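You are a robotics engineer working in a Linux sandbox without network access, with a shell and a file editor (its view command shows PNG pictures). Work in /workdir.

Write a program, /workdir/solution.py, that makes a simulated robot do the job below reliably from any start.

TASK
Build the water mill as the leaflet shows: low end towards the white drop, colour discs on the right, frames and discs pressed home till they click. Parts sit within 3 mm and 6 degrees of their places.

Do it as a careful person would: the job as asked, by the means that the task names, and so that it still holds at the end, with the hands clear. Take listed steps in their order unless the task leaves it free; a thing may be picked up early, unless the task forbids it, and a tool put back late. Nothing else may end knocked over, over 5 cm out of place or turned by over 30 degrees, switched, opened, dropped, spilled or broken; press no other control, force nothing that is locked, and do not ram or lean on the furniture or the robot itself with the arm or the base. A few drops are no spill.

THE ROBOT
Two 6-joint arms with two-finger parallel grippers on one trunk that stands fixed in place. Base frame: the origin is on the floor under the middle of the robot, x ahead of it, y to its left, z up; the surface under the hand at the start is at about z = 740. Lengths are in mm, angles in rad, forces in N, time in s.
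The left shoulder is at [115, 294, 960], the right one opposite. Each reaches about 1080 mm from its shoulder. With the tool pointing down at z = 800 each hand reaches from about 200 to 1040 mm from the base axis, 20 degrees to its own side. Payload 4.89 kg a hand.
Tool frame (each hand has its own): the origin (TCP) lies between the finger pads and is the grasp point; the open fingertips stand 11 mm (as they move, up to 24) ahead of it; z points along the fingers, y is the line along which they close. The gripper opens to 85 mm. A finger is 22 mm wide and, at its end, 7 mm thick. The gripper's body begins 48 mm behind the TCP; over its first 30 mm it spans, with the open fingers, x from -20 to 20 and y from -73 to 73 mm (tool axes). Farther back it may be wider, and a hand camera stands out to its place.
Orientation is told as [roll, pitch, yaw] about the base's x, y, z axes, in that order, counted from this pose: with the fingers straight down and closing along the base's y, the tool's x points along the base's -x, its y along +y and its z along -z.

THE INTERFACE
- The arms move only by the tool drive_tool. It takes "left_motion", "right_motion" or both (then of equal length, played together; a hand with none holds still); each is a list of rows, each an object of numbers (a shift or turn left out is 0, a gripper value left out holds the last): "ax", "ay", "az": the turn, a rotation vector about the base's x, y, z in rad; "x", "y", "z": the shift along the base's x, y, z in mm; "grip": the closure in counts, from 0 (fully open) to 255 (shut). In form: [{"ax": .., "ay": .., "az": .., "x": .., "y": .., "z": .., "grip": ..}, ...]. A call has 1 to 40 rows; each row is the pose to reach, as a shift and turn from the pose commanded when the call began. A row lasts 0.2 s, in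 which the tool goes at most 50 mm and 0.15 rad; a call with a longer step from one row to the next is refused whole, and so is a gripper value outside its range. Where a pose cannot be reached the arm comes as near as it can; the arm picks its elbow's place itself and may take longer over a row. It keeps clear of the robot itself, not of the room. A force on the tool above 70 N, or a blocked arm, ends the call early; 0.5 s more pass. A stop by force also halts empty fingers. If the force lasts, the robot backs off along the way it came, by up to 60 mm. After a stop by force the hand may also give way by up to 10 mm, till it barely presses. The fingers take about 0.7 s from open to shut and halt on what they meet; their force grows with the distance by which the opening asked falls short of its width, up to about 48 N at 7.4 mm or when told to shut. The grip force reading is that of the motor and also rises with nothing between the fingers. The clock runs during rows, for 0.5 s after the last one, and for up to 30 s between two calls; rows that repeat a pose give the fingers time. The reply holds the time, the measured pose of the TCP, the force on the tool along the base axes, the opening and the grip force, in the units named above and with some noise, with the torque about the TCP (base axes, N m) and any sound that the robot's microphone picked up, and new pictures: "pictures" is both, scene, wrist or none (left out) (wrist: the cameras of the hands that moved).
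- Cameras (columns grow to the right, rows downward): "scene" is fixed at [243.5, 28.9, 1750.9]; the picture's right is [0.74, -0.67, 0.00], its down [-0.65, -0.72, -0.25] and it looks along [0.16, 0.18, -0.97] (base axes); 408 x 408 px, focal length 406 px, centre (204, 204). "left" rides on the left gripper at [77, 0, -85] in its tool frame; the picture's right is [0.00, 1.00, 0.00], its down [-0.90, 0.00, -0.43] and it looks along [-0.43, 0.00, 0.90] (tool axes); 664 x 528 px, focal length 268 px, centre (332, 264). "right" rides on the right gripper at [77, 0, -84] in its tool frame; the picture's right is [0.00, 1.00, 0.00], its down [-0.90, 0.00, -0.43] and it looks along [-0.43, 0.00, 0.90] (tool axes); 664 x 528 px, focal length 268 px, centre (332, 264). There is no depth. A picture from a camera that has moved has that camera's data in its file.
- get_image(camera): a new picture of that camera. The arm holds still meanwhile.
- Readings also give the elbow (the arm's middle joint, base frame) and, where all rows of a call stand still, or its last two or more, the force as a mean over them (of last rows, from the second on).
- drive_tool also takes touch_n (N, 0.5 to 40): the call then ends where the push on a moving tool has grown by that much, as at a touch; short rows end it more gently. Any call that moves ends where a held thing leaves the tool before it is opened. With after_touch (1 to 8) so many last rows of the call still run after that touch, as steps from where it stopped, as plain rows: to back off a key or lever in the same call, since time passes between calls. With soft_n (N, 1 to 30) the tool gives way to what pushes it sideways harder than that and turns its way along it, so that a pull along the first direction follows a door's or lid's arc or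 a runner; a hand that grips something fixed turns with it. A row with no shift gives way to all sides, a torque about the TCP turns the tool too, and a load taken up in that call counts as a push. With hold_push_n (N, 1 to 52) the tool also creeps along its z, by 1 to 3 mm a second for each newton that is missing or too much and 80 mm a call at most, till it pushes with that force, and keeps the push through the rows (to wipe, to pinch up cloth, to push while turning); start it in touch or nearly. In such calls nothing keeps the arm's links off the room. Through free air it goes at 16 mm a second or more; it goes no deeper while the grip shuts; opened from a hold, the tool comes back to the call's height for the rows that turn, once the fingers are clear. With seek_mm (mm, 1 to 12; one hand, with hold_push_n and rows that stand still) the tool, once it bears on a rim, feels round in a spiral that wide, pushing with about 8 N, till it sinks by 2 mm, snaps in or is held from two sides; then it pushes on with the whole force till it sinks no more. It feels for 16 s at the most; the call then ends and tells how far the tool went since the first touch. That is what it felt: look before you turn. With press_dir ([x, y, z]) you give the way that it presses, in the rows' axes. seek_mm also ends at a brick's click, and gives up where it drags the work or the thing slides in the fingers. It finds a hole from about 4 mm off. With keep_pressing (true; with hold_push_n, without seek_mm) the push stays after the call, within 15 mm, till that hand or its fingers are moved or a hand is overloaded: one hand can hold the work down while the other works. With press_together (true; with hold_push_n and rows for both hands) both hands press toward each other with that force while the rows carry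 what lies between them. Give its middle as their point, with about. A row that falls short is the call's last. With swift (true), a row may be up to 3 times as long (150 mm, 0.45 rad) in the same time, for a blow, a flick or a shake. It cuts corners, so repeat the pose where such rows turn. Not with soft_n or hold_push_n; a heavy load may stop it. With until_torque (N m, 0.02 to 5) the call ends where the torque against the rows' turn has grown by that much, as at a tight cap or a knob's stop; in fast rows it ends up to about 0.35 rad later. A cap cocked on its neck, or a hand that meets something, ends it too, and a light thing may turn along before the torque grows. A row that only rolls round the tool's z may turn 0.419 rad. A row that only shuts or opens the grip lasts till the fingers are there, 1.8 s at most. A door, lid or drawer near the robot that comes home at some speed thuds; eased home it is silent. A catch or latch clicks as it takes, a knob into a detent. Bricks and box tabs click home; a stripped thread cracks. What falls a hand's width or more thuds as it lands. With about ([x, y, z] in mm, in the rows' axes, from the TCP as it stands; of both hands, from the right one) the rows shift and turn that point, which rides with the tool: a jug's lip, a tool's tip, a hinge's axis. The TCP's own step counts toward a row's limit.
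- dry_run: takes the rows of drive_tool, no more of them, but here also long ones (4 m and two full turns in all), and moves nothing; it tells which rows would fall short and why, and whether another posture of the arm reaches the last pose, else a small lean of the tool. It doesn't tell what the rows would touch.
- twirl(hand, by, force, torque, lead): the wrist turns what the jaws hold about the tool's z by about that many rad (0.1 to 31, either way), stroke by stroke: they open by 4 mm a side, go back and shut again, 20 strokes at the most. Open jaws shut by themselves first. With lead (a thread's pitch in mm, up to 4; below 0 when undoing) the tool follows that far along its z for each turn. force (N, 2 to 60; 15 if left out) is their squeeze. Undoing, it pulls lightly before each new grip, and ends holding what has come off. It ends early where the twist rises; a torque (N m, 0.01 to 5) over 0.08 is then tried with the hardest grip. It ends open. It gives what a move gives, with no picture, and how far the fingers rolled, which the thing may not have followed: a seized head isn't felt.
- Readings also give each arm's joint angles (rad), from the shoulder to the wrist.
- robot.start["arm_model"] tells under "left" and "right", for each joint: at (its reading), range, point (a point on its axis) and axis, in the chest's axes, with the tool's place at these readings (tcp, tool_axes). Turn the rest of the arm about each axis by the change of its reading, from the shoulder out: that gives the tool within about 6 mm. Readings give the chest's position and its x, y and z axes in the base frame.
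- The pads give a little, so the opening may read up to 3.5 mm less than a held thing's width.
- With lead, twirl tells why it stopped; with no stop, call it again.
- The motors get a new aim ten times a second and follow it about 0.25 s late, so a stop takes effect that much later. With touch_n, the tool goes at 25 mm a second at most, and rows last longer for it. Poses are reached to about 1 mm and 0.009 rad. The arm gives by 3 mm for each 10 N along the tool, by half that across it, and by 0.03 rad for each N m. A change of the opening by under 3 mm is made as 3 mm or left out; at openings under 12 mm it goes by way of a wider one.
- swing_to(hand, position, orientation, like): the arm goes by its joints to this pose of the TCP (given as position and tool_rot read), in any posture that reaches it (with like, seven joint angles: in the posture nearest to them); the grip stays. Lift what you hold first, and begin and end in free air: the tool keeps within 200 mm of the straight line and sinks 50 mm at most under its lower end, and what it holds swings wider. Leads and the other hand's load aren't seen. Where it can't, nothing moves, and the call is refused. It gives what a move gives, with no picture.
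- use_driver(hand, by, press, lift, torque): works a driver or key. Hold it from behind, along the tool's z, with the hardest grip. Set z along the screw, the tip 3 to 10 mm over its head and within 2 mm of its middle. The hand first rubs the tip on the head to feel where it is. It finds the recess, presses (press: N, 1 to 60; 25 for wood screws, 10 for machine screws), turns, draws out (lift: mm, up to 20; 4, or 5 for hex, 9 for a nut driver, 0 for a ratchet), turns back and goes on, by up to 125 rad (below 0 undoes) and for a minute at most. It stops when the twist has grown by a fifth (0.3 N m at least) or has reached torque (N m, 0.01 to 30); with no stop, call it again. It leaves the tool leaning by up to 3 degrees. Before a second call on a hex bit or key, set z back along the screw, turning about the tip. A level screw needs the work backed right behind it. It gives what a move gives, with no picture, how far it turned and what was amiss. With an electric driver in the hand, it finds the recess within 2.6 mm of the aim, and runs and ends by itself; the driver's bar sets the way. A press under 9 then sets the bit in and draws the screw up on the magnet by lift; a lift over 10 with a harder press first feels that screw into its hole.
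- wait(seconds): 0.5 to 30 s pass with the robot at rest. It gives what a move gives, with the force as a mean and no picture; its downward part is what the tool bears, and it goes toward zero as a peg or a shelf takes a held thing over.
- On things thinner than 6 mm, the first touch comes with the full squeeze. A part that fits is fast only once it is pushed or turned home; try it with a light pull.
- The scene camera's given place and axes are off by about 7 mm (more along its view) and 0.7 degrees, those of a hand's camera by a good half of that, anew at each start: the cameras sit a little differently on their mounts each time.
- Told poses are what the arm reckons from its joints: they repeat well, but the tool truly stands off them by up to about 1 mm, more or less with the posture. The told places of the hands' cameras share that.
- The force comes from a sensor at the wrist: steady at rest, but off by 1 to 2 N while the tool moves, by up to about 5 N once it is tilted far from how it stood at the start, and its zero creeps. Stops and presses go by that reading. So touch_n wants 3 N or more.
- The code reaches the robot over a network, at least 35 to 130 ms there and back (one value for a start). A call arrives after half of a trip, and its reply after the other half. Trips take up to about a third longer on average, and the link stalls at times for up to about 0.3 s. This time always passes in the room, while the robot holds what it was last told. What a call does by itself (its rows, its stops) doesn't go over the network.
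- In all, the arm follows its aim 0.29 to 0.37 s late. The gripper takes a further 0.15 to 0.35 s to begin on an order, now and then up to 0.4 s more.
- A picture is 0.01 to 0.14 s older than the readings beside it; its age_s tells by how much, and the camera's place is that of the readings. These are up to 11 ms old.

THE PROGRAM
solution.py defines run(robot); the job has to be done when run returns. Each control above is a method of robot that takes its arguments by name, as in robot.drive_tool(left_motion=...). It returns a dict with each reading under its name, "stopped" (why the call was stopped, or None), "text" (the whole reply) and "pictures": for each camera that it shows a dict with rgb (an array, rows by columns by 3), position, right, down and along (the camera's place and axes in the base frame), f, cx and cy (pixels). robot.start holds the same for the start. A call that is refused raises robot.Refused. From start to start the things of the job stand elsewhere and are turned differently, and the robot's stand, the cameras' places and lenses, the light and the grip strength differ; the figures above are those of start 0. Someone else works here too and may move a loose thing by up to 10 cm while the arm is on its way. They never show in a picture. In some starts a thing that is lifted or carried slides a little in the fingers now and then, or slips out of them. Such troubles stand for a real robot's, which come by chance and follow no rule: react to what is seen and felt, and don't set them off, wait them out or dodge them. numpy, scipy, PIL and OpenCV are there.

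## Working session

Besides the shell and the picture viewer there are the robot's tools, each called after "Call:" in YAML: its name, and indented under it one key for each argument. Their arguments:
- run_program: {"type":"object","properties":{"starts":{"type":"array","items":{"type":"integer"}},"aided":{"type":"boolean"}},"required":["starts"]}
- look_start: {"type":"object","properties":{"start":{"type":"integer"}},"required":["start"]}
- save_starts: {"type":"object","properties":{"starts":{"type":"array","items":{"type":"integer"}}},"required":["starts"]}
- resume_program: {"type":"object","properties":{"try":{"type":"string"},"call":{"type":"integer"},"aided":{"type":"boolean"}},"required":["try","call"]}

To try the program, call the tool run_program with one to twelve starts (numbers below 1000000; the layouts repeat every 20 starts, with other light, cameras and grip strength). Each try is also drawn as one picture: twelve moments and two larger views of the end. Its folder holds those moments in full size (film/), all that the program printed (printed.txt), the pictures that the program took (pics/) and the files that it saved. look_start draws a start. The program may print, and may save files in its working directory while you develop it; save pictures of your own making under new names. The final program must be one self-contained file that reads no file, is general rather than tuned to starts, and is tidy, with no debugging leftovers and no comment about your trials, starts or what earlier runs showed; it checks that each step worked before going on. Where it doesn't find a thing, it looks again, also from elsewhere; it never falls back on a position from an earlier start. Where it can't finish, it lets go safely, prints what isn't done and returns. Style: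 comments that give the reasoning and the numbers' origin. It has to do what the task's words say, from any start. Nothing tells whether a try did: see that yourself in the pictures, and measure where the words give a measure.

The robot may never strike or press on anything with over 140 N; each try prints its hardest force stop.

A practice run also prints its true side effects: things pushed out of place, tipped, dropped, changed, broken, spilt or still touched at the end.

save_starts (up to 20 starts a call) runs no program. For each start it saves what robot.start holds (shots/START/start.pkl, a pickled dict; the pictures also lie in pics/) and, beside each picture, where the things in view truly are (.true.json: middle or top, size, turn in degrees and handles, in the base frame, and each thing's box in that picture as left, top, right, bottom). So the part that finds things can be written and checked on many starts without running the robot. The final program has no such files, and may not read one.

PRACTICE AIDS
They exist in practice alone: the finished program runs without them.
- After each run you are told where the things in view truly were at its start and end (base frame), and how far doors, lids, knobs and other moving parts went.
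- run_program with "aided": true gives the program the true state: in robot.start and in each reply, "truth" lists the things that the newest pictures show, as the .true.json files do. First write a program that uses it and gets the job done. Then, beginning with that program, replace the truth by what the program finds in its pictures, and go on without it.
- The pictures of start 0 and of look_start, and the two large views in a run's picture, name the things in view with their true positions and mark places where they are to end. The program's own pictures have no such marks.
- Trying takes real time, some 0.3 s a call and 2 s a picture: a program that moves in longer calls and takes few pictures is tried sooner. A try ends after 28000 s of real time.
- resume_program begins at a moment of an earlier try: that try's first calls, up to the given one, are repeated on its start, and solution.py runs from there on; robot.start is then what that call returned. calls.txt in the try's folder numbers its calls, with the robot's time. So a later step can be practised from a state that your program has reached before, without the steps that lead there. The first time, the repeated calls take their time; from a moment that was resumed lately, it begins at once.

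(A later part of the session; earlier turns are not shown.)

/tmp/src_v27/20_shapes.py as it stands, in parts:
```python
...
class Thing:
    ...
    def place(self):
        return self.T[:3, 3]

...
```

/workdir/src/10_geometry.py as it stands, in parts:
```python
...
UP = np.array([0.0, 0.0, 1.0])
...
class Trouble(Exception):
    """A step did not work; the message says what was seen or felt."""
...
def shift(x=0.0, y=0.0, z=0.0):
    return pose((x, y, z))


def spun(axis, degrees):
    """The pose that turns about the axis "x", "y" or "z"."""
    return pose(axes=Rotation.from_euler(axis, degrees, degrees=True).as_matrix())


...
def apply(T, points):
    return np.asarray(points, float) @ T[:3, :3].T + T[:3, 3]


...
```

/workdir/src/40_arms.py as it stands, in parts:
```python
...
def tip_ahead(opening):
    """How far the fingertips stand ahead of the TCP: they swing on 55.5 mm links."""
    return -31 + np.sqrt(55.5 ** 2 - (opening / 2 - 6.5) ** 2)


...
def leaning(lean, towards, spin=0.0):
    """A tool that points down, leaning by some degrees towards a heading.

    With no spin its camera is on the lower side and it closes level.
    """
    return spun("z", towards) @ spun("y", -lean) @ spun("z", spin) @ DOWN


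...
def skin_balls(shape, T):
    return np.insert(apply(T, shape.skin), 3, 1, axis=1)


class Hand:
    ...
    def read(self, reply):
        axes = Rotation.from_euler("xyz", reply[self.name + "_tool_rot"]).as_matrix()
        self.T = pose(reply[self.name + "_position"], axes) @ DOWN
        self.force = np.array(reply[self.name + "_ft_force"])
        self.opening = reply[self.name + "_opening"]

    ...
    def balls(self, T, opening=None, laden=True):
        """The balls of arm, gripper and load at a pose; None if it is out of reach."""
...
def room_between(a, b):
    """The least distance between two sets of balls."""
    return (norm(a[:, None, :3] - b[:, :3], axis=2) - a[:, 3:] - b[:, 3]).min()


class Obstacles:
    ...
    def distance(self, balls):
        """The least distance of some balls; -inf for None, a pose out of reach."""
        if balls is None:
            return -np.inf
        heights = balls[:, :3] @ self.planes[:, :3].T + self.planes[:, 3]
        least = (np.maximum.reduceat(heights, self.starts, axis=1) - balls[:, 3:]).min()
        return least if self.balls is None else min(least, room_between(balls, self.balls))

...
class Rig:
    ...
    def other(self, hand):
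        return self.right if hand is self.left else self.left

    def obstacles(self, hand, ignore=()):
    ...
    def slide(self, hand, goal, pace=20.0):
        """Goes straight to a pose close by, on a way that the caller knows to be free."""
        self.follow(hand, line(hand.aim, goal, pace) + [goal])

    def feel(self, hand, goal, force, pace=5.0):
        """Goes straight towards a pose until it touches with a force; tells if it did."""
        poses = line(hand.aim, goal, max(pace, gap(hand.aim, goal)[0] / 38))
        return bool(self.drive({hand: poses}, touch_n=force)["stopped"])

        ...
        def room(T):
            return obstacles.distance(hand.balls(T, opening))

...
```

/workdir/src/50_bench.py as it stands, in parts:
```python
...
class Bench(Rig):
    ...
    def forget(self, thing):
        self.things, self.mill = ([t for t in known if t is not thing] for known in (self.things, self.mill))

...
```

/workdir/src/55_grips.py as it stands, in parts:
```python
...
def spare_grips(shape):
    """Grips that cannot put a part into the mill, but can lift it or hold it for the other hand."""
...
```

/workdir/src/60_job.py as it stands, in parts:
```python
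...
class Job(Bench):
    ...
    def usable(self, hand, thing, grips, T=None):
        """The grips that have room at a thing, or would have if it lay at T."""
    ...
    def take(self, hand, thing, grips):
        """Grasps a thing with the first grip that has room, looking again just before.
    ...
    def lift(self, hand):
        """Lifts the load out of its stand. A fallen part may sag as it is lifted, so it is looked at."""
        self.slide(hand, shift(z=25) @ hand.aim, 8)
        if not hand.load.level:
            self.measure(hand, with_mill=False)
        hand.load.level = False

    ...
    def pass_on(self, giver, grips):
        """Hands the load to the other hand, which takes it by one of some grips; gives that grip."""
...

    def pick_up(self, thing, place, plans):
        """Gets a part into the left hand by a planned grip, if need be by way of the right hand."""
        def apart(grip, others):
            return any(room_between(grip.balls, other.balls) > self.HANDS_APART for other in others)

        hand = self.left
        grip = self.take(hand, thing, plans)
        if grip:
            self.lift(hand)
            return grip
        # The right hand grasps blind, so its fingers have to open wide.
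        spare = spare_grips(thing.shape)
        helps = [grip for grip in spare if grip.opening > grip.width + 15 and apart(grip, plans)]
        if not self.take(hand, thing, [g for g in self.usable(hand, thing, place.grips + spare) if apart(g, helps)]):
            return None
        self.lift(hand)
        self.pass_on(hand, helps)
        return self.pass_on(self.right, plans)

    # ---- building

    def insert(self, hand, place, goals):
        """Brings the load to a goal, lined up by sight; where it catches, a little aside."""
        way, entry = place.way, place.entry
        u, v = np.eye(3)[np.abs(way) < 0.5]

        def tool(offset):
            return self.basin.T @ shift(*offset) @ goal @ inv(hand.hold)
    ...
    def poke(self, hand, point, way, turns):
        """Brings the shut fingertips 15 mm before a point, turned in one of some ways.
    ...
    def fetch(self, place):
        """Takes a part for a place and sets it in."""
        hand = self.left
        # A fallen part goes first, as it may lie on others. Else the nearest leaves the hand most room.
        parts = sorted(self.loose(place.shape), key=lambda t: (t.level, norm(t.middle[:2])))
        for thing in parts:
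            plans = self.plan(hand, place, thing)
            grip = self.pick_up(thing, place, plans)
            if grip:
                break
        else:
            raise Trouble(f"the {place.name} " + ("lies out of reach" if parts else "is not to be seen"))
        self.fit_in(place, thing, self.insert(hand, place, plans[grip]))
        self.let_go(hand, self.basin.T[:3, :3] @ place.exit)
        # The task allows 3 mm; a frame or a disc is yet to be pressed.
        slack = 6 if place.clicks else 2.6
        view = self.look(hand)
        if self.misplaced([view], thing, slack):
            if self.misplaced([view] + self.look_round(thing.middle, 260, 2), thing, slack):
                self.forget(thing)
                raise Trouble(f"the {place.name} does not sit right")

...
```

```bash
cd /workdir && cat src/10_geometry.py src/20_shapes.py
```

```text
"""Builds the toy water mill in the order of its leaflet.

Every part is found by fitting a model of its edges to the pictures of a hand
camera. A held part and the place where it goes are fitted in the same picture,
so that the errors of the camera's mount and of the arm cancel. Lengths are in
mm, angles in rad unless a name or a call says degrees, and poses are 4 x 4
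matrices in the base frame.
"""
import functools
import itertools

import cv2
import numpy as np
from numpy.linalg import inv, norm
from scipy.spatial import ConvexHull, cKDTree
from scipy.spatial.transform import Rotation

UP = np.array([0.0, 0.0, 1.0])
TABLE = 740.0           # height of the table, from the robot's description
TRAY_FLOOR = TABLE + 5  # the trays' floors are 5 mm thick


class Trouble(Exception):
    """A step did not work; the message says what was seen or felt."""


# ------------------------------------------------------------------ geometry

def unit(v):
    v = np.asarray(v, float)
    return v / np.maximum(norm(v, axis=-1, keepdims=True), 1e-12)


def pose(place=(0, 0, 0), axes=None):
    T = np.eye(4)
    T[:3, 3] = place
    if axes is not None:
        T[:3, :3] = axes
    return T


def turn(vector):
    return Rotation.from_rotvec(vector).as_matrix()


def turn_of(axes):
    return Rotation.from_matrix(axes).as_rotvec()


def shift(x=0.0, y=0.0, z=0.0):
    return pose((x, y, z))


def spun(axis, degrees):
    """The pose that turns about the axis "x", "y" or "z"."""
    return pose(axes=Rotation.from_euler(axis, degrees, degrees=True).as_matrix())


def step(x):
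    """The pose made of a shift x[:3] and a rotation vector x[3:]."""
    return pose(x[:3], turn(x[3:]))


def apply(T, points):
    return np.asarray(points, float) @ T[:3, :3].T + T[:3, 3]


def gap(A, B):
    """Distance and angle between two poses."""
    return norm(A[:3, 3] - B[:3, 3]), norm(turn_of(A[:3, :3] @ B[:3, :3].T))


def heading(T):
    """Direction of a pose's x axis on the table, in degrees."""
    return np.degrees(np.arctan2(T[1, 0], T[0, 0]))


def levelled(T):
    """The upright pose with the same place and heading."""
    return shift(*T[:3, 3]) @ spun("z", heading(T))


def box(x0, x1, y0, y1, z0, z1):
    return np.array(list(itertools.product((x0, x1), (y0, y1), (z0, z1))), float)


def prism(outline, axis, low, high):
    outline = np.asarray(outline, float)
    return np.vstack([np.insert(outline, axis, end, axis=1) for end in (low, high)])


def circle(radius, sides, centre=(0, 0)):
    """A polygon whose sides stray equally to both sides of the circle."""
    t = np.arange(sides) * 2 * np.pi / sides
    return np.c_[np.cos(t), np.sin(t)] * radius * (1 + (np.pi / sides) ** 2 / 4) + centre


def rounded(half_x, half_y, radius):
    """A rectangle with round corners."""
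    corners = [(1, 1), (-1, 1), (-1, -1), (1, -1)]
    return np.array([(sx * (half_x - radius) + radius * np.cos(t),
                      sy * (half_y - radius) + radius * np.sin(t))
                     for k, (sx, sy) in enumerate(corners)
                     for t in (k + np.linspace(0, 1, 5)) * np.pi / 2])


def spread(points, count):
    """Some of the points, as far from each other as may be."""
    chosen, distances = [], norm(points - points.mean(0), axis=1)
    for _ in range(count):
        chosen.append(points[distances.argmax()])
        distances = np.minimum(distances, norm(points - chosen[-1], axis=1))
    return np.array(chosen)


def faces(corners):
    """Planes (outward normal, offset) of the convex hull of some points."""
    return np.unique(ConvexHull(corners).equations.round(5), axis=0)


# -------------------------------------------------------------------- shapes

class Shape:
    """A solid made of convex pieces, with points sampled along its edges.

    A piece is (corners, colour, radius of its edges); one without a radius hides
    what is behind it, but its edges are not looked for. `blocks` are a few convex
    hulls that cover the solid, for keeping the arms clear of it. Only a shape
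    with a main `colour` can be searched for. A round one has an `axis` (0 to 2).
    """

    def __init__(self, name, pieces, colour=None, blocks=None, spacing=2.5, axis=None):
        self.name, self.colour, self.axis = name, colour, axis
        self.pieces = [corners for corners, _, _ in pieces]
        self.planes = [faces(corners) for corners in self.pieces]
        self.tints = np.array([tint for _, tint, _ in pieces] + ["nothing"])
        self.centres = np.array([corners.mean(0) for corners in self.pieces])
        self.radii = np.array([norm(c - c.mean(0), axis=1).max() for c in self.pieces])
        self.blocks = [faces(corners) for corners in blocks] if blocks else self.planes
        self.corners = np.vstack(self.pieces)
        self.middle = (self.corners.min(0) + self.corners.max(0)) / 2
        self.radius = norm(self.corners - self.middle, axis=1).max()
        if colour:
            self._sample_edges(pieces, spacing)
            self._sample_inside([c for c, tint, radius in pieces if tint == colour and radius is not None])
            self.skin = spread(np.vstack([self.corners, self.points]), 70)
            # What makes up its patch of colour in a picture: all but a wheel's axle.
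            self.patch_tints = (colour, "white") if colour == "pie" else (colour,)
            patch = np.vstack([c for c, tint, _ in pieces if tint in self.patch_tints])
            self.patch_points = np.vstack([spread(patch[ConvexHull(patch).vertices], 32), spread(self.inside, 16)])

    def _sample_edges(self, pieces, spacing):
        rows, colours = [], []
        for k, (corners, colour, radius) in enumerate(pieces):
            if radius is None:
                continue
            hull = ConvexHull(corners)
            for i, j in itertools.product(range(len(hull.simplices)), range(3)):
                other = hull.neighbors[i, j]
                n1, n2 = hull.equations[i, :3], hull.equations[other, :3]
                if other < i or n1 @ n2 > 0.9999:
                    continue
                a, b = corners[np.delete(hull.simplices[i], j)]
                count = max(1, int(norm(b - a) / spacing))
                for t in (np.arange(count) + 0.5) / count:
                    rows.append(np.r_[a + t * (b - a), unit(b - a), n1, n2,
                                      radius * (n1 @ n2 < 0.85), k])
                    colours.append(colour)
        rows = np.array(rows)
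        points, n1, n2, radius = rows[:, :3], rows[:, 6:9], rows[:, 9:12], rows[:, 12:13]
        cosine = (n1 * n2).sum(1, keepdims=True)
        # An edge where two pieces join is no edge of the solid.
        real = np.ones(len(rows), bool)
        for a, b in ((n1, n2), (n2, n1)):
            probe = points + 0.15 * a - 0.1 * unit(b - cosine * a)
            for k, planes in enumerate(self.planes):
                inside = (probe @ planes[:, :3].T + planes[:, 3] < 0).all(1)
                real &= ~inside | (rows[:, 13] == k)
        # A rounded edge is kept as the axis of its rounding.
        self.points = (points - radius * (n1 + n2) / (1 + cosine))[real]
        self.tangents, self.n1, self.n2 = rows[real, 3:6], n1[real], n2[real]
        self.rounding, self.colours = radius[real], np.array(colours)[real]

    def _sample_inside(self, pieces):
        """Points in the solid's main colour, most of them close to its edges."""
        rng = np.random.default_rng(0)
        near_edges = (self.points - 0.7 * unit(self.n1 + self.n2))[self.colours == self.colour]
        corners = np.vstack(pieces)
        between = corners[rng.integers(len(corners), size=(2000, 2))]
        share = rng.random((2000, 1))
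        between = between[:, 0] * share + between[:, 1] * (1 - share)
        solid = np.any([(between @ p[:, :3].T + p[:, 3] < 0).all(1) for p in self.planes], axis=0)
        self.inside = np.vstack([rng.permutation(near_edges)[:70], between[solid][:30]])

    def depth(self, eye, rays, shrink=0.0):
        """For each ray the t at which eye + t * ray first meets the solid, and its colour there."""
        first, piece = np.full(len(rays), np.inf), np.full(len(rays), -1)
        towards = self.centres - eye
        miss = (towards ** 2).sum(1) - (unit(rays) @ towards.T) ** 2
        near = miss < self.radii ** 2
        for k in np.flatnonzero(near.any(0)):
            planes, i = self.planes[k], np.flatnonzero(near[:, k])
            slope = rays[i] @ planes[:, :3].T
            with np.errstate(divide="ignore", invalid="ignore"):
                t = -(planes[:, :3] @ eye + planes[:, 3] + shrink) / slope
            enter = np.where(slope < 0, t, 0).max(1)
            leave = np.where(slope >= 0, t, np.inf).min(1)
            hit = (enter < leave) & (enter < first[i])
            first[i[hit]], piece[i[hit]] = enter[hit], k
        return first, self.tints[piece]


def ring(outer, inner, low, high, colour, radius):
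    """The pieces of a wall between two outlines."""
    return [(prism([outer[i - 1], outer[i], inner[i], inner[i - 1]], 2, low, high), colour, radius)
            for i in range(len(outer))]


def well(centre, outer, inner, low, high, colour):
    """The four walls round a rectangular hole, given by half sizes."""
    (a, b), (c, d) = outer, inner
    walls = [box(-a, a, -b, -d, low, high), box(-a, a, d, b, low, high),
             box(-a, -c, -d, d, low, high), box(c, a, -d, d, low, high)]
    return [(wall + [*centre, 0], colour, 0.3) for wall in walls]


def pan(half_x, half_y, wall, floor, top):
    """Blocks for a floor with a rim; the floor's lies 1.5 mm low, for fingers to work close to it."""
    walls = well((0, 0), (half_x, half_y), (half_x - wall, half_y - wall), 0, top, None)
    return [corners for corners, _, _ in walls] + [box(-half_x, half_x, -half_y, half_y, 0, floor - 1.5)]


# The sizes below were measured on the parts, by fitting these models to close
# pictures from several sides. The mill's axes are the basin's: x runs from the
# white drop to the high end, so "right", seen from the drop, is -y.
SLOT_X, SLOT_Y = 12.0, 52.0         # middles of the two slots
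BASIN_FLOOR, SLOT_FLOOR, SLOT_TOP = 3.0, 8.0, 25.0
DROP_X = -88.0                      # middle of the white drop
FRAME_TOP = 160.0
NOTCHES = [(-52.0, 62.6, 85.0), (18.0, 138.0, FRAME_TOP)]   # x, floor, top; lower one first
RACK_Y = (-28.5, 28.5)
PIN_X, PIN_TOP = 55.0, 174.0
WHEEL_RADIUS, WHEEL_HALF = 38.0, 22.4
AXLE_RADIUS, LONG_END, SHORT_END = 5.0, -78.0, 60.0
DISC_RADIUS, DISC_THICK, DISC_BORE = 24.0, 16.0, 13.0
HOLE_X, COLLAR_X, COLLAR_TOP = 35.0, -25.0, 55.7            # in the bridge
HOPPER_TOP, HOPPER_NECK = 72.0, 17.4
STRAINER_SEAT, TAB_TOP = 56.0, 36.0                         # in the hopper; of the strainer


def basin_shape():
    pieces = [(prism(rounded(113, 98, 23), 2, 0, BASIN_FLOOR), "blue", None)]
    for y in (-SLOT_Y, SLOT_Y):
        pieces += well((SLOT_X, y), (80.8, 11.6), (75.5, 6.4), BASIN_FLOOR, SLOT_TOP, "blue")
    drop = np.vstack([circle(9.2, 16, (-90, 0)), [(-70.3, 0)]])
    pieces.append((prism(drop, 2, BASIN_FLOOR + 0.1, BASIN_FLOOR + 0.4), "white", 0))
    outer, inner = rounded(115, 100, 25), rounded(113, 98, 23)
    pieces += ring(outer, inner, 19, 21, "blue", 0.5) + ring(outer, inner, BASIN_FLOOR, 19, "blue", None)
    blocks = [box(SLOT_X - 81, SLOT_X + 81, y - 12, y + 12, 0, SLOT_TOP) for y in (-SLOT_Y, SLOT_Y)]
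    return Shape("basin", pieces, "blue", blocks + pan(115, 100, 8, BASIN_FLOOR, 21))


def frame_pieces():
    """Origin in the middle of the foot, low end at -x; cut into upright strips."""
    (low_x, low_floor, low), (high_x, high_floor, top) = NOTCHES
    half, bevel = 5.7, 3.6
    a, b, c, d = low_x - half, low_x + half, high_x - half, high_x + half
    strips = [[(-75, low - 4), (-71, low), (a - bevel, low), (a, low - bevel)],
              [(a, low_floor), (b, low_floor)],
              [(b, low - bevel), (b + bevel, low), (-30, low)],
              [(-30, low), (-14, 110)],
              [(-14, top - 2.5), (-11.5, top), (c - bevel, top), (c, top - bevel)],
              [(c, high_floor), (d, high_floor)],
              [(d, top - bevel), (d + bevel, top), (72.5, top), (75, top - 2.5)]]
    pieces = [(prism([(s[0][0], 0), *s, (s[-1][0], 0)], 1, -6, 6), "green", 0.8) for s in strips]
    return pieces + [(prism(circle(3.8, 16, (PIN_X, 0)), 2, top - 1, PIN_TOP), "green", 1.5)]


def wheel_shape():
    """Origin in the middle, the axle along y with its long end at -y."""
    plate, inner = circle(WHEEL_RADIUS, 48), WHEEL_HALF - 3.2
    hub, axle = prism(circle(8, 24), 1, -45, 45), prism(circle(AXLE_RADIUS, 24), 1, LONG_END, SHORT_END)
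    pieces = [(prism(plate, 1, -WHEEL_HALF, -inner), "red", 0.5),
              (prism(plate, 1, inner, WHEEL_HALF), "red", 0.5),
              (prism(circle(WHEEL_RADIUS - 4, 16), 1, 0.5 - inner, inner - 0.5), "red", None),
              (hub, "red", 0.5), (axle, "white", 0.8)]
    blocks = [prism(circle(WHEEL_RADIUS, 12), 1, -WHEEL_HALF, WHEEL_HALF),
              box(-8, 8, LONG_END, SHORT_END, -8, 8)]
    return Shape("wheel", pieces, "red", blocks, spacing=2.0, axis=1)


def disc_shape():
    """Origin in the middle of the back, the coloured face towards +z."""
    pieces = [(prism(circle(DISC_RADIUS, 48), 2, 0, DISC_THICK), "white", 0.8),
              (prism(circle(22, 48), 2, DISC_THICK + 0.2, DISC_THICK + 0.3), "pie", 0)]
    return Shape("disc", pieces, "pie", [prism(circle(DISC_RADIUS, 24), 2, 0, DISC_THICK)], axis=2)


def bridge_shape():
    """Origin between the soles of the rails, the deck towards -x."""
    pieces = [(box(-47, 7, -62, 62, 35.5, 41.5), "yellow", 0.3)]
    for y in (-SLOT_Y, SLOT_Y):
        pieces.append((box(-37, 47, y - 10, y + 10, 0, 18), "yellow", 0.4))
        pieces.append((prism([(-37, 18), (28, 18), (7, 35.5), (-37, 35.5)], 1, y - 5, y + 5), "yellow", None))
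    pieces += well((COLLAR_X, 0), (17, 17), (10.7, 10.7), 41.5, COLLAR_TOP, "yellow")
    return Shape("bridge", pieces, "yellow", spacing=2.0)


def hopper_shape():
    """Origin at the end of the spout, the long side along y. Its inner edges show poorly."""
    rim, skin, inner = (rounded(28 - depth, 50 - depth, 5 - depth) for depth in (0, 0.3, 2))
    funnel = np.vstack([np.insert(rim, 2, 54, axis=1), np.insert(rounded(11.5, 10.6, 1), 2, HOPPER_NECK, axis=1)])
    pieces = ring(rim, skin, 54, HOPPER_TOP, "orange", 1) + ring(skin, inner, 54, HOPPER_TOP, "orange", None)
    spout = box(-10, 10, -10, 10, 0, HOPPER_NECK)
    pieces += [(funnel, "orange", 0), (spout, "orange", None)]
    walls = [corners for corners, _, _ in well((0, 0), (28, 50), (26, 48), 54, HOPPER_TOP, "orange")]
    return Shape("hopper", pieces, "orange", walls + [funnel, spout], spacing=2.0)


def strainer_shape():
    """Origin under the middle of the plate, the long side along y."""
    plate, tab = prism(rounded(24.5, 46.5, 4), 2, 0, 4), box(-13, 13, -7, 7, 4, TAB_TOP)
    holes = [(prism(circle(2, 8, centre), 2, 4.16, 4.2), "hole", 0)
             for centre in itertools.product((-15, -5, 5, 15), (-38, -27, -16, 16, 27, 38))]
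    return Shape("strainer", [(plate, "white", 0.3), (tab, "white", None)] + holes, "white", [plate, tab], spacing=2.0)


def tray_shape():
    outer, inner = rounded(150, 128, 12), rounded(145, 123, 7)
    pieces = ring(outer, inner, 0, 18, "wood", 1.5) + [(prism(inner, 2, 0, 5), "wood", None)]
    return Shape("tray", pieces, "wood", pan(155, 132, 10, 5, 19), spacing=6.0)


BASIN, TRAY, FRAME = basin_shape(), tray_shape(), Shape("frame", frame_pieces(), "green")
WHEEL, DISC, BRIDGE = wheel_shape(), disc_shape(), bridge_shape()
HOPPER, STRAINER = hopper_shape(), strainer_shape()

# The wooden stands on the trays, each in the axes of what it holds.
RACK = Shape("rack", [(box(-84, 84, -49, 49, -4, 16), "wood", None)])
CHOCKS = Shape("chocks", [(box(-24, 24, -30, 30, -42, -33), "wood", None)])
SOCKET = Shape("socket", [(box(-20, 20, -20, 20, -3, 16), "wood", None)])
# In the rack one frame hides the other, so they are sought as one.
FRAME_PAIR = Shape("frames", [(corners + [0, y, 0], *rest) for y in RACK_Y for corners, *rest in frame_pieces()]
                   + [(RACK.corners, "wood", None)], "green")


class Thing:
    """A shape at a pose T.

    `level` tells that it stands as it was laid out, `fast` that it has clicked home.
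    """

    def __init__(self, shape, T, level=True):
        self.shape, self.T, self.level, self.fast = shape, T, level, False

    @property
    def place(self):
        return self.T[:3, 3]

    @property
    def middle(self):
        return apply(self.T, self.shape.middle)

    def blocks(self):
        back = inv(self.T)
        return [planes @ back for planes in self.shape.blocks]
```

```bash
cd /workdir && cat dev/hooks.py dev/x3.py dev/x7.py dev/x9.py dev/build.py dev/regrip.py; ls runs | tail -20
```

```text
# ======== development hooks
import pickle, base64, time, zlib
from PIL import Image
import builtins
def print(*a,**k):
    with open('log.txt','a') as f: builtins.print(*a,**k,file=f)
    if a and isinstance(a[0],str) and a[0].startswith(('Setback','Not ','The mill','INJECT')): builtins.print(f'#{SPY.n}',*a)
SHAPES={k:s for k,s in list(globals().items()) if isinstance(s,Shape)}
def show(T): return f"{T[:3,3].round(1)} {Rotation.from_matrix(T[:3,:3]).as_euler('xyz',True).round(2)}"
class Spy:
    def __init__(s,robot,n=0): s.r=robot; s.start=robot.start; s.Refused=robot.Refused; s.n=n; s.pic=0; s.last=None
    def __getattr__(s,name):
        f=getattr(s.r,name)
        def call(**kw):
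            r=f(**kw); s.n+=1
            if name=='dry_run':
                if VERBOSE>1 or 'short' in r['text']: print(f'#{s.n} dry',r['text'][:300])
            elif name=='get_image': print(f'#{s.n} look',kw['camera']); s.last=r
            else:
                s.last=r
                for h in('left','right'):
                    if h+'_motion' in kw or name=='wait' and h=='left':
                        o={k:v for k,v in kw.items() if 'motion' not in k}; m=kw.get(h+'_motion',[{}])
                        print(f"#{s.n} t{r['t']} {h[0]} {len(m)}r{'' if 'grip' not in m[0] else ' g%d'%m[0]['grip']} {o or ''} p{r[h+'_position']} F{r[h+'_ft_force']} M{r[h+'_wrist_torque']} o{r[h+'_opening']}",(r['stopped'] or '')[:110],{k:v for k,v in r.items() if 'sound' in k or 'hear' in k} or '')
                if VERBOSE>2: print(r['text'])
            return r
        return call
def overlay(view,things,others=(),sc=2):
    im=cv2.resize((255*(view.image/255.)**0.8).astype('uint8'),None,fx=sc,fy=sc,interpolation=cv2.INTER_CUBIC)
    for t in things:
        P,n,c,_,s=visible_edges(view,t,[o for o in dict.fromkeys([*things,*others]) if o is not t]+view.hiders); uv=view.project(apply(t.T,P))
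        for p,sl in zip(uv,s):
            q=np.round((p+0.5)*sc-0.5).astype(int); im[q[1]:q[1]+2,q[0]:q[0]+2]=(255,0,255) if sl else (0,255,255)
    return Image.fromarray(im[::-1,::-1].copy())
def freeze(o,memo):
    if isinstance(o,Shape): return ('@shape',[k for k,s in SHAPES.items() if s is o][0])
    if isinstance(o,Spy): return ('@robot',)
    if type(o).__name__=='Place': return ('@place',o.name,freeze(o.thing,memo),0,o.presses)
    if type(o).__name__ in ('Thing','Hand','Job'):
        if id(o) in memo: return ('@ref',id(o))
        memo.add(id(o)); return ('@obj',id(o),type(o).__name__,{k:freeze(v,memo) for k,v in o.__dict__.items()})
    if isinstance(o,list): return [freeze(v,memo) for v in o]
    if isinstance(o,dict): return {k:freeze(v,memo) for k,v in o.items()}
    return o
def thaw(o,memo,robot):
    if isinstance(o,tuple) and o and isinstance(o[0],str) and o[0][0]=='@':
        if o[0]=='@shape': return SHAPES.get(o[1]) or SHAPES[o[1].upper().replace('RACKED_','')]
        if o[0]=='@place':
            if 'L' not in memo: memo['L']={p.name:p for p in leaflet()}
            p=memo['L'][o[1]]; p.thing,p.presses=thaw(o[2],memo,robot),o[4]
            if o[3]: p.thing.fast=True
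            return p
        if o[0]=='@robot': return robot
        if o[0]=='@ref': return memo[o[1]]
        x=memo[o[1]]=object.__new__(globals()[o[2]]); x.fast=False; x.__dict__.update({k:thaw(v,memo,robot) for k,v in o[3].items()}); return x
    if isinstance(o,list): return [thaw(v,memo,robot) for v in o]
    if isinstance(o,dict): return {k:thaw(v,memo,robot) for k,v in o.items()}
    return o
def checkpoint(job,name):
    pickle.dump((job.robot.n,freeze(job,set())),open(f'cp_{name}.pkl','wb')); print(f'== checkpoint {name} after call {job.robot.n}')
def begin(robot):
    global SPY,JOB
    np.set_printoptions(suppress=True,linewidth=200)
    if STATE:
        n,st=pickle.loads(zlib.decompress(base64.b64decode(STATE))); SPY=Spy(robot,n); JOB=thaw(st,{},SPY)
    else:
        SPY=Spy(robot); JOB=Job(SPY)
    return JOB
_fit,_search,_look=fit,search,Rig.look
QUIET=[0]
def search(view,shape,*a,**k):
    QUIET[0]+=1; r=_search(view,shape,*a,**k); QUIET[0]-=1
    print('   search',shape.name,[(round(float(s),2),t.place.round().tolist(),round(heading(t.T))) for s,t in r[:3]]); return r
def fit(views,bodies,others=(),*a,**k):
    r=_fit(views,bodies,others,*a,**k)
    if not QUIET[0]:
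        for b in bodies: print(f'   fit {b.things[0].shape.name} sup {b.support:.2f} n {b.count} dx {b.x[:3].round(2)} {np.degrees(b.x[3:]).round(2)} -> {show(b.things[0].T)}')
        if k.get('calibrate'): print('   mount',show(r))
        if DRAW: overlay(views[-1],[t for b in bodies for t in b.things],others).save(f'fit_{SPY.n:03d}.jpg',quality=88)
    return r
def look(self,hand):
    v=_look(self,hand)
    if DRAW: pickle.dump((SPY.last['pictures'][hand.name],hand.name,freeze(self,set()),SPY.last.get('truth')),open(f'view_{SPY.n:03d}.pkl','wb'))
    return v
Rig.look=look

import traceback
def guarded(f):
    def run(robot):
        try: f(robot)
        except Exception as e:
            print(''.join(traceback.format_exception(e))); builtins.print(f'after #{SPY.n}, mill {len(JOB.mill)}:',repr(e)[:200])
    return run

_build,_survey=Job.build,Job.survey
def build(self,place):
    checkpoint(self,f'{SPY.n:03d}'); print('=====',place.name,f'cpu {time.process_time():.0f}'); return _build(self,place)
def survey(self):
    if not getattr(self,'was_surveyed',False): _survey(self); self.was_surveyed=True
Job.build,Job.survey=build,survey
def whole(j):
    try: j.assemble()
    finally: j.finish()

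_rec=Bench.recognise
def recognise(self,views,shape,near,former):
    QUIET[0]+=1; t=_rec(self,views,shape,near,former); QUIET[0]-=1
    print('   RECOGNISED',shape.name,len(views),'views near',near.round(),t and show(t.T))
    if t and DRAW:
        W=Image.new('RGB',(664*len(views),528))
        for k,v in enumerate(views): W.paste(overlay(v,[t],self.things,1),(664*k,0))
        W.save(f'rec_{SPY.n:03d}.jpg',quality=88)
    return t
Bench.recognise=recognise
_take=Job.take
def take(self,hand,thing,grips):
    g=_take(self,hand,thing,grips)
    print('   TAKE',thing.shape.name,show(thing.T),g and f'lean in part {np.degrees(np.arccos(-g.T[2,2])):.0f} dir {g.T[:3,2].round(2)} world {(thing.T@g.T)[:3,2].round(2)} w{g.width}')
    return g
Job.take=take
def run(robot):
    whole(begin(robot))
Job.inspect=lambda s:True
Job.SETBACKS=2
def run(robot):
    j=begin(robot); j.places=j.places[:2]
    whole(j)
# frames only; lets each go once, at a random moment of its lift or carry
Job.inspect=lambda s:True
Job.SETBACKS=7
NPLACES=2; DROP=(FRAME,); LIMIT=2
RNG=None; PLAN={'n':0,'rows':None,'seen':set()}
_drive=Rig.drive
def drive(self,paths,grip=None,**o):
    h=self.left
    if h.load and h in paths and grip is None and not o and h.load.shape in DROP and PLAN['n']<LIMIT and len(self.mill) not in PLAN['seen']:
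        if PLAN['rows'] is None: PLAN['rows']=int(RNG.integers(3,22))
        P=paths[h]
        if PLAN['rows']<len(P):
            k=PLAN['rows']; PLAN['seen'].add(len(self.mill)); PLAN['n']+=1; PLAN['rows']=None
            P=list(P[:k+3]); P+=[P[-1]]*(k+3-len(P))
            rows=self.rows(h,P)
            for r in rows[k:]: r['grip']=int(255*(1-(h.width+4)/85))
            print('INJECT drop of',h.load.shape.name,'at',apply(P[k]@h.hold,[0,0,0]).round())
            r=self.robot.drive_tool(left_motion=rows); h.read(r); h.track(None)
            r=self.robot.wait(seconds=1); h.read(r)
            self.things.remove(h.load); h.carry(None); raise Trouble('injected')
        PLAN['rows']-=len(P)
    return _drive(self,paths,grip,**o)
Rig.drive=drive
def run(robot):
    global RNG
    RNG=np.random.default_rng(int(robot.start['pictures']['scene']['rgb'].sum())+SALT)
    j=begin(robot); j.places=j.places[:NPLACES]
    whole(j)
SALT=0
# python3 dev/build.py [exp.py] [checkpoint.pkl] [-v N]   (no arguments: the clean program)
import sys,glob,base64,zlib,pickle
a=sys.argv[1:]; v=1
if '-v' in a: i=a.index('-v'); v=int(a[i+1]); del a[i:i+2]
s=''.join(open(f).read() for f in sorted(glob.glob('/workdir/src/[0-9]*.py'))).rstrip()+'\n'
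if a:
    st=None
    if len(a)>1:
        raw=open(glob.glob(a[1])[0],'rb').read(); st=base64.b64encode(zlib.compress(raw)).decode(); print('resume after call',pickle.loads(raw)[0])
    s+=f'\nVERBOSE={v}\nDRAW={int(v>0)}\nSTATE={st!r}\n'+open('/workdir/dev/hooks.py').read()+open(a[0]).read()+'\nrun=guarded(run)\n'
compile(s,'solution.py','exec'); open('/workdir/solution.py','w').write(s)
# offline: can the planner deal with the state at some checkpoints?  args run_start[:cp]
import sys; args=sys.argv[1:]
exec(open('/workdir/dev/mock.py').read().split("if __name__")[0])
def mockify(j):
    j.__class__=Mock; j.log=[]; j.width=0; j.rowcount=0; j.high=0; j.robot=Fake(None); j.furnish()
    for h in (j.left,j.right): h.parting=None
    return j
if __name__=='__main__':
  for a in args:
    run,_,cp=a.partition(':'); cp=cp or sorted(glob.glob(runpath(run)+'/cp_*'))[-1][-7:-4]
    j=mockify(getcp(run,cp)); place=next(p for p in j.places if not j.is_done(p)); t0=time.time()
    try: do(j,place)
    except Trouble as e: j.log.append(f'FAIL {e}')
    print(a,' '.join(j.log),j.rowcount,f'{time.time()-t0:.0f}s',flush=True)
023_start14
023_start15
023_start16
023_start17
024_start11
024_start15
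024_start17
024_start4
025_start11
025_start15
025_start17
025_start4
026_start4
027_start20
027_start22
027_start23
027_start25
027_start27
027_start29
028_start27
```

```bash
cd /workdir && cat dev/mock.py dev/lib.py | head -150; grep -n "^def \|^class \|    def " src/30_vision.py
```

```text
# offline reach check: perfect robot, true things
exec(open('/workdir/dev/lib.py').read())
_fit=fit
def fit(views,*a,**k): return _fit(views,*a,**k) if views else None
class Fake:
    class Refused(Exception): pass
    def __init__(s,st): s.start=st
class Mock(Job):
    def reachable(s,hand,poses): return True
    def drive(s,paths,grip=None,**o):
        for h,p in paths.items():
            if not h.can_follow([h.aim]+list(p)): s.log.append('!follow')
            if h.load: s.high=max(s.high,max(apply(T@h.hold,h.load.shape.skin)[:,2].min() for T in p)-TABLE)
            h.T=h.aim=p[-1]; s.rowcount+=len(p)
            if grip is not None: h.opening=grip if grip or not s.width else s.width
            if h.load: h.load.T=h.T@h.hold
        s.clicks+=1
        return {'stopped':None}
    def look(s,h): return 1
    def measure(s,h,*a,**k): pass
    def refind(s,v,t): return True
    def misplaced(s,*a): return False
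    def fit_mill(s,*a): return True
    def look_round(s,p,d,c=3):
        v=super().look_round(p,d,c); s.log.append(f'v{len(v)}'); return []
    def examine(s,shape,p,f): s.log.append('turned'); s.things.append(s.cur); s.cur.T=righted(shape,s.cur.T); return s.cur
    def usable(s,hand,thing,grips,T=None):
        for g in super().usable(hand,thing,grips,T):
            if T is None: s.width=g.width
            yield g
    def take(s,hand,thing,grips,*a):
        s.cur=thing; s.high=0
        g=super().take(hand,thing,grips,*a); s.width=0; s.log.append(('R' if hand is s.right else '')+(f'g{s.place.grips.index(g)}' if g in s.place.grips else f'spare(w{g.width})' if g else 'none')); return g
    def fit_in(s,*a): super().fit_in(*a); s.log.append(f'h{s.high:.0f}')
    def feel(s,h,goal,force,*a):
        s.drive({h:[shift(z=5*(force==4))@goal]}); return a==(1.5,)
    def poke(s,hand,p,w,t):
        s.clicks=0; T=super().poke(hand,p,w,t); s.log.append(f'{hand.name[0]}{np.degrees(np.arccos(-T[2,2])):.0f}'); return T
def truth(n):
    out={}
    for f in glob.glob(f'/workdir/shots/{n}/pics/*.true.json'):
        for t in json.load(open(f))['things']: out[(t['name'],tuple(t['centre']))]=t
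    return list(out.values())
def setup(n):
    st=pickle.load(open(f'/workdir/shots/{n}/start.pkl','rb')); j=Mock(Fake(st)); j.log=[]; j.width=0; j.rowcount=0; j.high=0
    for t in true_things(truth(n)):
        if t.shape is DISC: t.T=shift(*t.place)
        j.things.append(t)
    fr=sorted(j.loose(FRAME),key=lambda t:t.place[1])
    if sum(t.shape is TRAY for t in j.things)<2: j.things.append(Thing(TRAY,fr[0].T@shift(-47,-35,-9)))
    j.basin=[t for t in j.things if t.shape is BASIN][0]; j.mill=[j.basin]
    for t in j.things:
        if t.shape is TRAY: j.trays[1 if t.place[1]>j.basin.place[1] else -1]=t
    for t in j.loose(WHEEL): t.T=shift(*t.place)@spun('z',heading(j.trays[-1].T))@shift(y=9)
    j.things+=[Thing(STANDS[t.shape],t.T) for t in j.loose(WHEEL,HOPPER)]+[Thing(RACK,fr[0].T@shift(y=28.5))]
    j.furnish(); return j
def do(j,place):
    j.place=place; j.log.append('|')
    while not j.is_done(place): j.build(place)
if __name__=='__main__':
    for n in map(int,sys.argv[1:]) if sys.argv[1:] else range(20):
        j=setup(n); t0=time.time()
        if j.missing(): j.log.append(f'(missing {len(j.missing())})')
        try:
            j.park(j.right)
            for place in j.places: do(j,place)
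            j.log.append('|'); j.look_round(apply(j.basin.T,(0,0,170)),330); j.park(j.left)
        except Trouble as e: j.log.append(f'FAIL {place.name}: {e!r}')
        print(n,' '.join(j.log).replace(' | ','|'),j.rowcount,f'{time.time()-t0:.0f}s',flush=True)
import sys,glob,pickle,json,time
sys.path.insert(0,'/workdir/dev')
exec(''.join(open(f).read() for f in sorted(glob.glob('/workdir/src/[0-9]*.py'))))
from PIL import Image
from mont import load,mont
def overlay(view,things,sc=2,crop=None,others=()):
    im=cv2.resize((255*(view.image/255.)**0.8).astype('uint8'),None,fx=sc,fy=sc,interpolation=cv2.INTER_CUBIC)
    allp=[]
    for t in things:
        P,n,c,_,s=visible_edges(view,t,[o for o in [*things,*others] if o is not t]+(view.hiders if t.shape.name!='pads' else [])); uv=view.project(apply(t.T,P)); allp.append(uv)
        for p,sl in zip(uv,s):
            q=np.round((p+0.5)*sc-0.5).astype(int); k=1+(sc>1.5); im[q[1]:q[1]+k,q[0]:q[0]+k]=(255,0,255) if sl else (0,255,255)
    if crop and allp:
        a=np.vstack(allp); lo=np.maximum(a.min(0)-crop,0)*sc; hi=(a.max(0)+crop)*sc
        im=im[int(lo[1]):int(hi[1]),int(lo[0]):int(hi[0])]
    return Image.fromarray(im[::-1,::-1].copy())
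NAMES={'mill basin':(BASIN,90,740),'side frame':(FRAME,90,749),'paddle wheel':(WHEEL,-93+3,787),'colour disc':(DISC,0,745),'yellow bridge':(BRIDGE,90,745),'orange hopper':(HOPPER,90,748),'hopper strainer':(STRAINER,90,745),'frame tray':(TRAY,90,740),'wheel tray':(TRAY,90,740)}
def true_things(lst):
    out=[]
    for t in lst:
        if t['name'] in NAMES:
            sh,dy,z=NAMES[t['name']]; out.append(Thing(sh,shift(*t['centre'][:2],z)@spun('z',t['yaw']+dy)))
    return out
def show(T): return f"{T[:3,3].round(1)} {Rotation.from_matrix(T[:3,:3]).as_euler('xyz',True).round(2)}"
_h=open('/workdir/dev/hooks.py').read()
SHAPES={k:s for k,s in list(globals().items()) if isinstance(s,Shape)}
class Spy: pass
exec(_h[_h.index('def freeze'):_h.index('def checkpoint')])
def runpath(run):
    r,_,st=str(run).partition('_'); return glob.glob(f'/workdir/runs/{int(r):03d}_start{st or "*"}')[0]
def getview(run,n):
    pic,name,st,truth=pickle.load(open(f'{runpath(run)}/view_{n:03d}.pkl','rb')); j=thaw(st,{},None); h=getattr(j,name)
    v=View(pic,h.cast,h.mount); v.hiders=[j.left.fingers(),j.right.fingers()]; v.pads=h.pads(); return v,j,h
def getcp(run,name): return thaw(pickle.load(open(f'{runpath(run)}/cp_{name}.pkl','rb'))[1],{},None)
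np.set_printoptions(suppress=True,linewidth=200)
def residuals(v,t,others,key=None):
    P,n,c,s,b=visible_edges(v,t,[o for o in others if o is not t]+v.hiders); W=apply(t.T,P)
    m,su=find_edges(v,v.project(W),n,c,b,2); d=apply(inv(v.T),W)[:,2]; mm=m*d/v.focal
    G={}
    for p,x,w,sl,nn,cc in zip(P,mm,su,s,n,c): G.setdefault(key(p,sl,nn,cc),[]).append((x,w))
    for k in sorted(G):
        a=np.array(G[k]); ok=a[:,1]>0.15
        if len(a)>=5: print('     ',k,len(a),ok.sum(),round(np.median(a[ok,0]),2) if ok.any() else None)
def why(j,h,T,opening,ignore=()):
    a=posture(h.side,T)
    if a is None: return 'IK'
    b=h.balls(T,opening)
    if b is None: return f'roll{a[0][5]:.1f}'
    best=[]
    def d(planes): 
        x=(b[:,:3]@planes[:,:3].T+planes[:,3]).max(1)-b[:,3]; return x.min(),x.argmin()
    for k,p in enumerate(j.room): best.append((*d(p),f'room{k}'))
    for t in j.things:
        if t is not h.load and t not in ignore:
            for p in t.blocks(): best.append((*d(p),t.shape.name))
    o=j.other(h); ob=o.balls(o.T); x=norm(b[:,None,:3]-ob[:,:3],axis=2)-b[:,3:]-ob[:,3]; best.append((x.min(),x.min(1).argmin(),'arm'))
    c,k,nm=min(best); part=['upper','elbow','fore','w1','w2','w3','body','cam','finger','load'][np.searchsorted([7,10,19,23,26,31,32,34,52],k,side='right')]
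    return f'{c:.0f}:{part}-{nm}'
def supportpic(v,things,others,sc=4,crop=None):
    im=cv2.resize((255*(v.image/255.)**0.6).astype('uint8'),None,fx=sc,fy=sc,interpolation=cv2.INTER_CUBIC)
    for t in things:
        P,n,c,s,b=visible_edges(v,t,[o for o in dict.fromkeys([*things,*others]) if o is not t]+v.hiders); uv=v.project(apply(t.T,P))
        if len(P)<5: continue
        m,su=find_edges(v,uv,n,c,b,2); cov=v.covered(uv-2*n,t.shape.colour)
        for p,sl,mm,ss,cc in zip(uv,s,m,su,cov):
            q=np.round((p+0.5)*sc-0.5).astype(int)
            col=(90,90,90) if cc else (0,255,0) if ss>0.2 and abs(mm)<1.2 else (255,160,0) if ss>0.2 else (255,0,0)
            cv2.circle(im,tuple(map(int,q)),2 if sl else 1,col,-1)
    im=im[::-1,::-1]
    if crop: im=im[crop[1]*sc:crop[3]*sc,crop[0]*sc:crop[2]*sc]
    return Image.fromarray(im.copy())
3:def colour_cast(pictures):
13:def grown(mask, pixels):
18:def closed(mask, pixels):
22:class View:
25:    def __init__(self, picture, cast, mount=np.eye(4)):
52:    def project(self, points):
56:    def rays(self, pixels):
60:    def slopes(self, points, normals):
67:    def shows(self, pixels, margin=0):
70:    def read(self, image, points, beyond):
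76:    def share(self, colour, points):
79:    def covered(self, pixels, colour):
84:    def scale_at(self, point):
88:    def evidence(self, shape, point, slack=0.0):
109:    def outline(self, things, tints):
119:    def stray(self, shape, known, point):
131:def visible_edges(view, thing, others):
169:def find_edges(view, pixels, normals, colours, border, reach):
178:    def sample(image, where, how=cv2.INTER_LINEAR):
206:class Body:
213:    def __init__(self, things, anchor, sigma):
218:    def move(self, x):
231:def resting(things, height):
241:def floating(thing, sigma):
249:def fit(views, bodies, others=(), reaches=(6, 4, 3, 2, 2), calibrate=False):
303:def best_poses(view, shape, poses, count, apart, least=0.0):
309:    def placed(points):
312:    def rate(points):
332:def poses_around(T, radius, headings, spacing):
341:def search(view, shape, poses, others=(), count=4, apart=14.0, sigma=RESTING, anchor=None):
354:def blobs(mask):
361:class Patch:
366:    def __init__(self, view, shape, known, near):
391:    def pulls(self, points, tolerance):
408:    def likeness(self, thing):
415:def crossing(patches, near):
425:def tumble(patches, shape, near, starts=600):
```

```bash
cd /workdir && python3 - <<'E'
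import re
p='src/60_job.py'; s=open(p).read()
old=s[s.index("    def pick_up(self"):s.index("    # ---- building")]
new='''    def drag(self, thing, grips):
        """Drags a fallen part, the shut fingertips on its top, to where most of some grips have room."""
        hand, shape, around = self.left, thing.shape, self.obstacles(self.left, [thing])
        eye, back = thing.middle + 200 * UP, inv(thing.T)
        depth = shape.depth(apply(back, eye), -back[None, :3, 2])[0][0]
        # It may slide down from what it lies on, but not up anything.
        ways = [way for length in (45, 90) for towards in range(0, 360, 30)
                for way in [length * spun("z", towards)[:3, 0]] if depth < np.inf and all(
                    around.distance(skin_balls(shape, shift(*share * way + 6 * UP) @ thing.T)) > 0
                    for share in (0.5, 1))]
        rooms = [len(list(self.usable(hand, thing, grips, shift(*way) @ thing.T))) for way in ways]
        if not any(rooms):
            return
        way, top = ways[int(np.argmax(rooms))], eye - depth * UP
        turns = [leaning(lean, towards, spin) for lean in (0, 25, 45) for towards in range(0, 360, 30)
                 for spin in (180, 0)]
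        T = self.poke(hand, top, -UP, [axes for axes in turns if around.distance(
            hand.balls(shift(*top + way) @ axes @ shift(z=-tip_ahead(0)), 0)) > 0])
        if self.feel(hand, shift(z=-15) @ T, 5, 1.5):
            self.feel(hand, shift(*way) @ hand.aim, 15)
        self.slide(hand, shift(z=30) @ hand.aim)
        self.forget(thing)
        raise Trouble(f"the {shape.name} had to be dragged")

    def pick_up(self, thing, place, plans, last):
        """Gets a part into the left hand by a planned grip, if need be by way of the right hand.

        The `last` part of its kind is dragged if there is no room at it.
        """
        def apart(grip, others):
            return any(room_between(grip.balls, other.balls) > self.HANDS_APART for other in others)

        hand = self.left
        grip = self.take(hand, thing, plans)
        if grip:
            self.lift(hand)
            return grip
        # The right hand grasps blind, so its fingers have to open wide.
        spare = spare_grips(thing.shape)
        helps = [grip for grip in spare if grip.opening > grip.width + 15 and apart(grip, plans)]
        lifts = [grip for grip in place.grips + spare if apart(grip, helps)]
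        if self.take(hand, thing, lifts):
            self.lift(hand)
            self.pass_on(hand, helps)
            return self.pass_on(self.right, plans)
        if last:
            self.drag(thing, [*plans, *lifts])
        return None

'''
s=s.replace(old,new)
s=s.replace("grip = self.pick_up(thing, place, plans)","grip = self.pick_up(thing, place, plans, thing is parts[-1])")
open(p,'w').write(s)
E
cat >> dev/regrip.py <<'E'
E
time python3 dev/regrip.py 27_25 27_20
```

```text
27_25 | none none l45 FAIL the frame had to be dragged 32 0s
27_20 | none g28 Rspare(w12) v2 g0 h312 l0 263 2s
real	0m3.619s
user	0m3.565s
sys	0m0.112s
```

```bash
cd /workdir && ls runs/027_start25/cp_* runs/027_start20/cp_* runs/027_start29/cp_* && sed -i 's/Job.SETBACKS=2/Job.SETBACKS=5/' dev/x7.py && python3 dev/build.py dev/x7.py runs/027_start25/cp_115.pkl
```

```text
runs/027_start20/cp_015.pkl
runs/027_start20/cp_046.pkl
runs/027_start20/cp_069.pkl
runs/027_start20/cp_093.pkl
runs/027_start20/cp_132.pkl
runs/027_start20/cp_141.pkl
runs/027_start20/cp_150.pkl
runs/027_start20/cp_159.pkl
runs/027_start25/cp_014.pkl
runs/027_start25/cp_043.pkl
runs/027_start25/cp_066.pkl
runs/027_start25/cp_115.pkl
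runs/027_start25/cp_124.pkl
runs/027_start25/cp_133.pkl
runs/027_start25/cp_142.pkl
runs/027_start25/cp_151.pkl
runs/027_start29/cp_015.pkl
runs/027_start29/cp_046.pkl
runs/027_start29/cp_059.pkl
runs/027_start29/cp_089.pkl
runs/027_start29/cp_098.pkl
runs/027_start29/cp_107.pkl
runs/027_start29/cp_116.pkl
runs/027_start29/cp_125.pkl
resume after call 115
```

Call:
resume_program:
  try: "027_start25"
  call: 115

```text
start 25: the program ran to its end; ended at 333 s after 92 calls; force stops 0; side effects: none; picture: runs/029_start25/film.png
truly, at the start (base frame, mm): mill basin middle [518.0, 155.0, 753.0], turned -90.0 degrees; paddle wheel middle [653.0, -107.0, 787.0], turned 96.0 degrees; paddle wheel middle [553.0, -112.0, 787.0], turned 96.0 degrees; yellow bridge middle [593.0, 359.0, 773.0], turned 4.0 degrees; orange hopper middle [453.0, -43.0, 784.0], turned -88.0 degrees; hopper strainer middle [460.0, -173.0, 763.0], turned -85.0 degrees; side frame middle [584.0, 515.0, 836.0], turned -86.0 degrees; colour disc middle [445.0, 468.0, 753.0], turned -61.0 degrees; side frame middle [588.0, 458.0, 836.0], turned -86.0 degrees; colour disc middle [452.0, 368.0, 753.0], turned -36.0 degrees; frame tray middle [544.0, 420.0, 752.0], turned -86.0 degrees; wheel tray middle [560.0, -103.0, 753.0], turned -88.0 degrees; water mill leaflet middle [866.0, 101.0, 873.0], turned -90.0 degrees
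truly, at the end (base frame, mm): mill basin middle [520.0, 156.0, 753.0], turned -90.0 degrees; paddle wheel middle [653.0, -107.0, 787.0], turned 96.0 degrees; paddle wheel middle [553.0, -112.0, 787.0], turned 96.0 degrees; yellow bridge middle [594.0, 360.0, 773.0], turned 3.0 degrees; orange hopper middle [453.0, -43.0, 784.0], turned -88.0 degrees; hopper strainer middle [460.0, -173.0, 763.0], turned -85.0 degrees; side frame middle [631.0, 517.0, 771.0], turned 51.0 degrees; colour disc middle [445.0, 468.0, 753.0], turned -61.0 degrees; side frame middle [532.0, 104.0, 835.0], turned -90.0 degrees; colour disc middle [423.0, 358.0, 753.0], turned -15.0 degrees; mini oven door middle [577.0, -561.0, 1053.0], turned to -0.0 degrees (shut 0.0, open 88.0)
truly, parts that move: mini oven door turns from 0 (shut) to 88 (open) degrees: -0 at the start, -0 to -0 on the way, -0 at the end
#115 Setback: the second frame lies out of reach.
#130 Setback: the frame had to be dragged.
#155 Setback: the frame had to be dragged.
#180 Setback: the frame had to be dragged.
#205 Setback: the frame had to be dragged.
#207 Not done: the second frame is not in its place.
```

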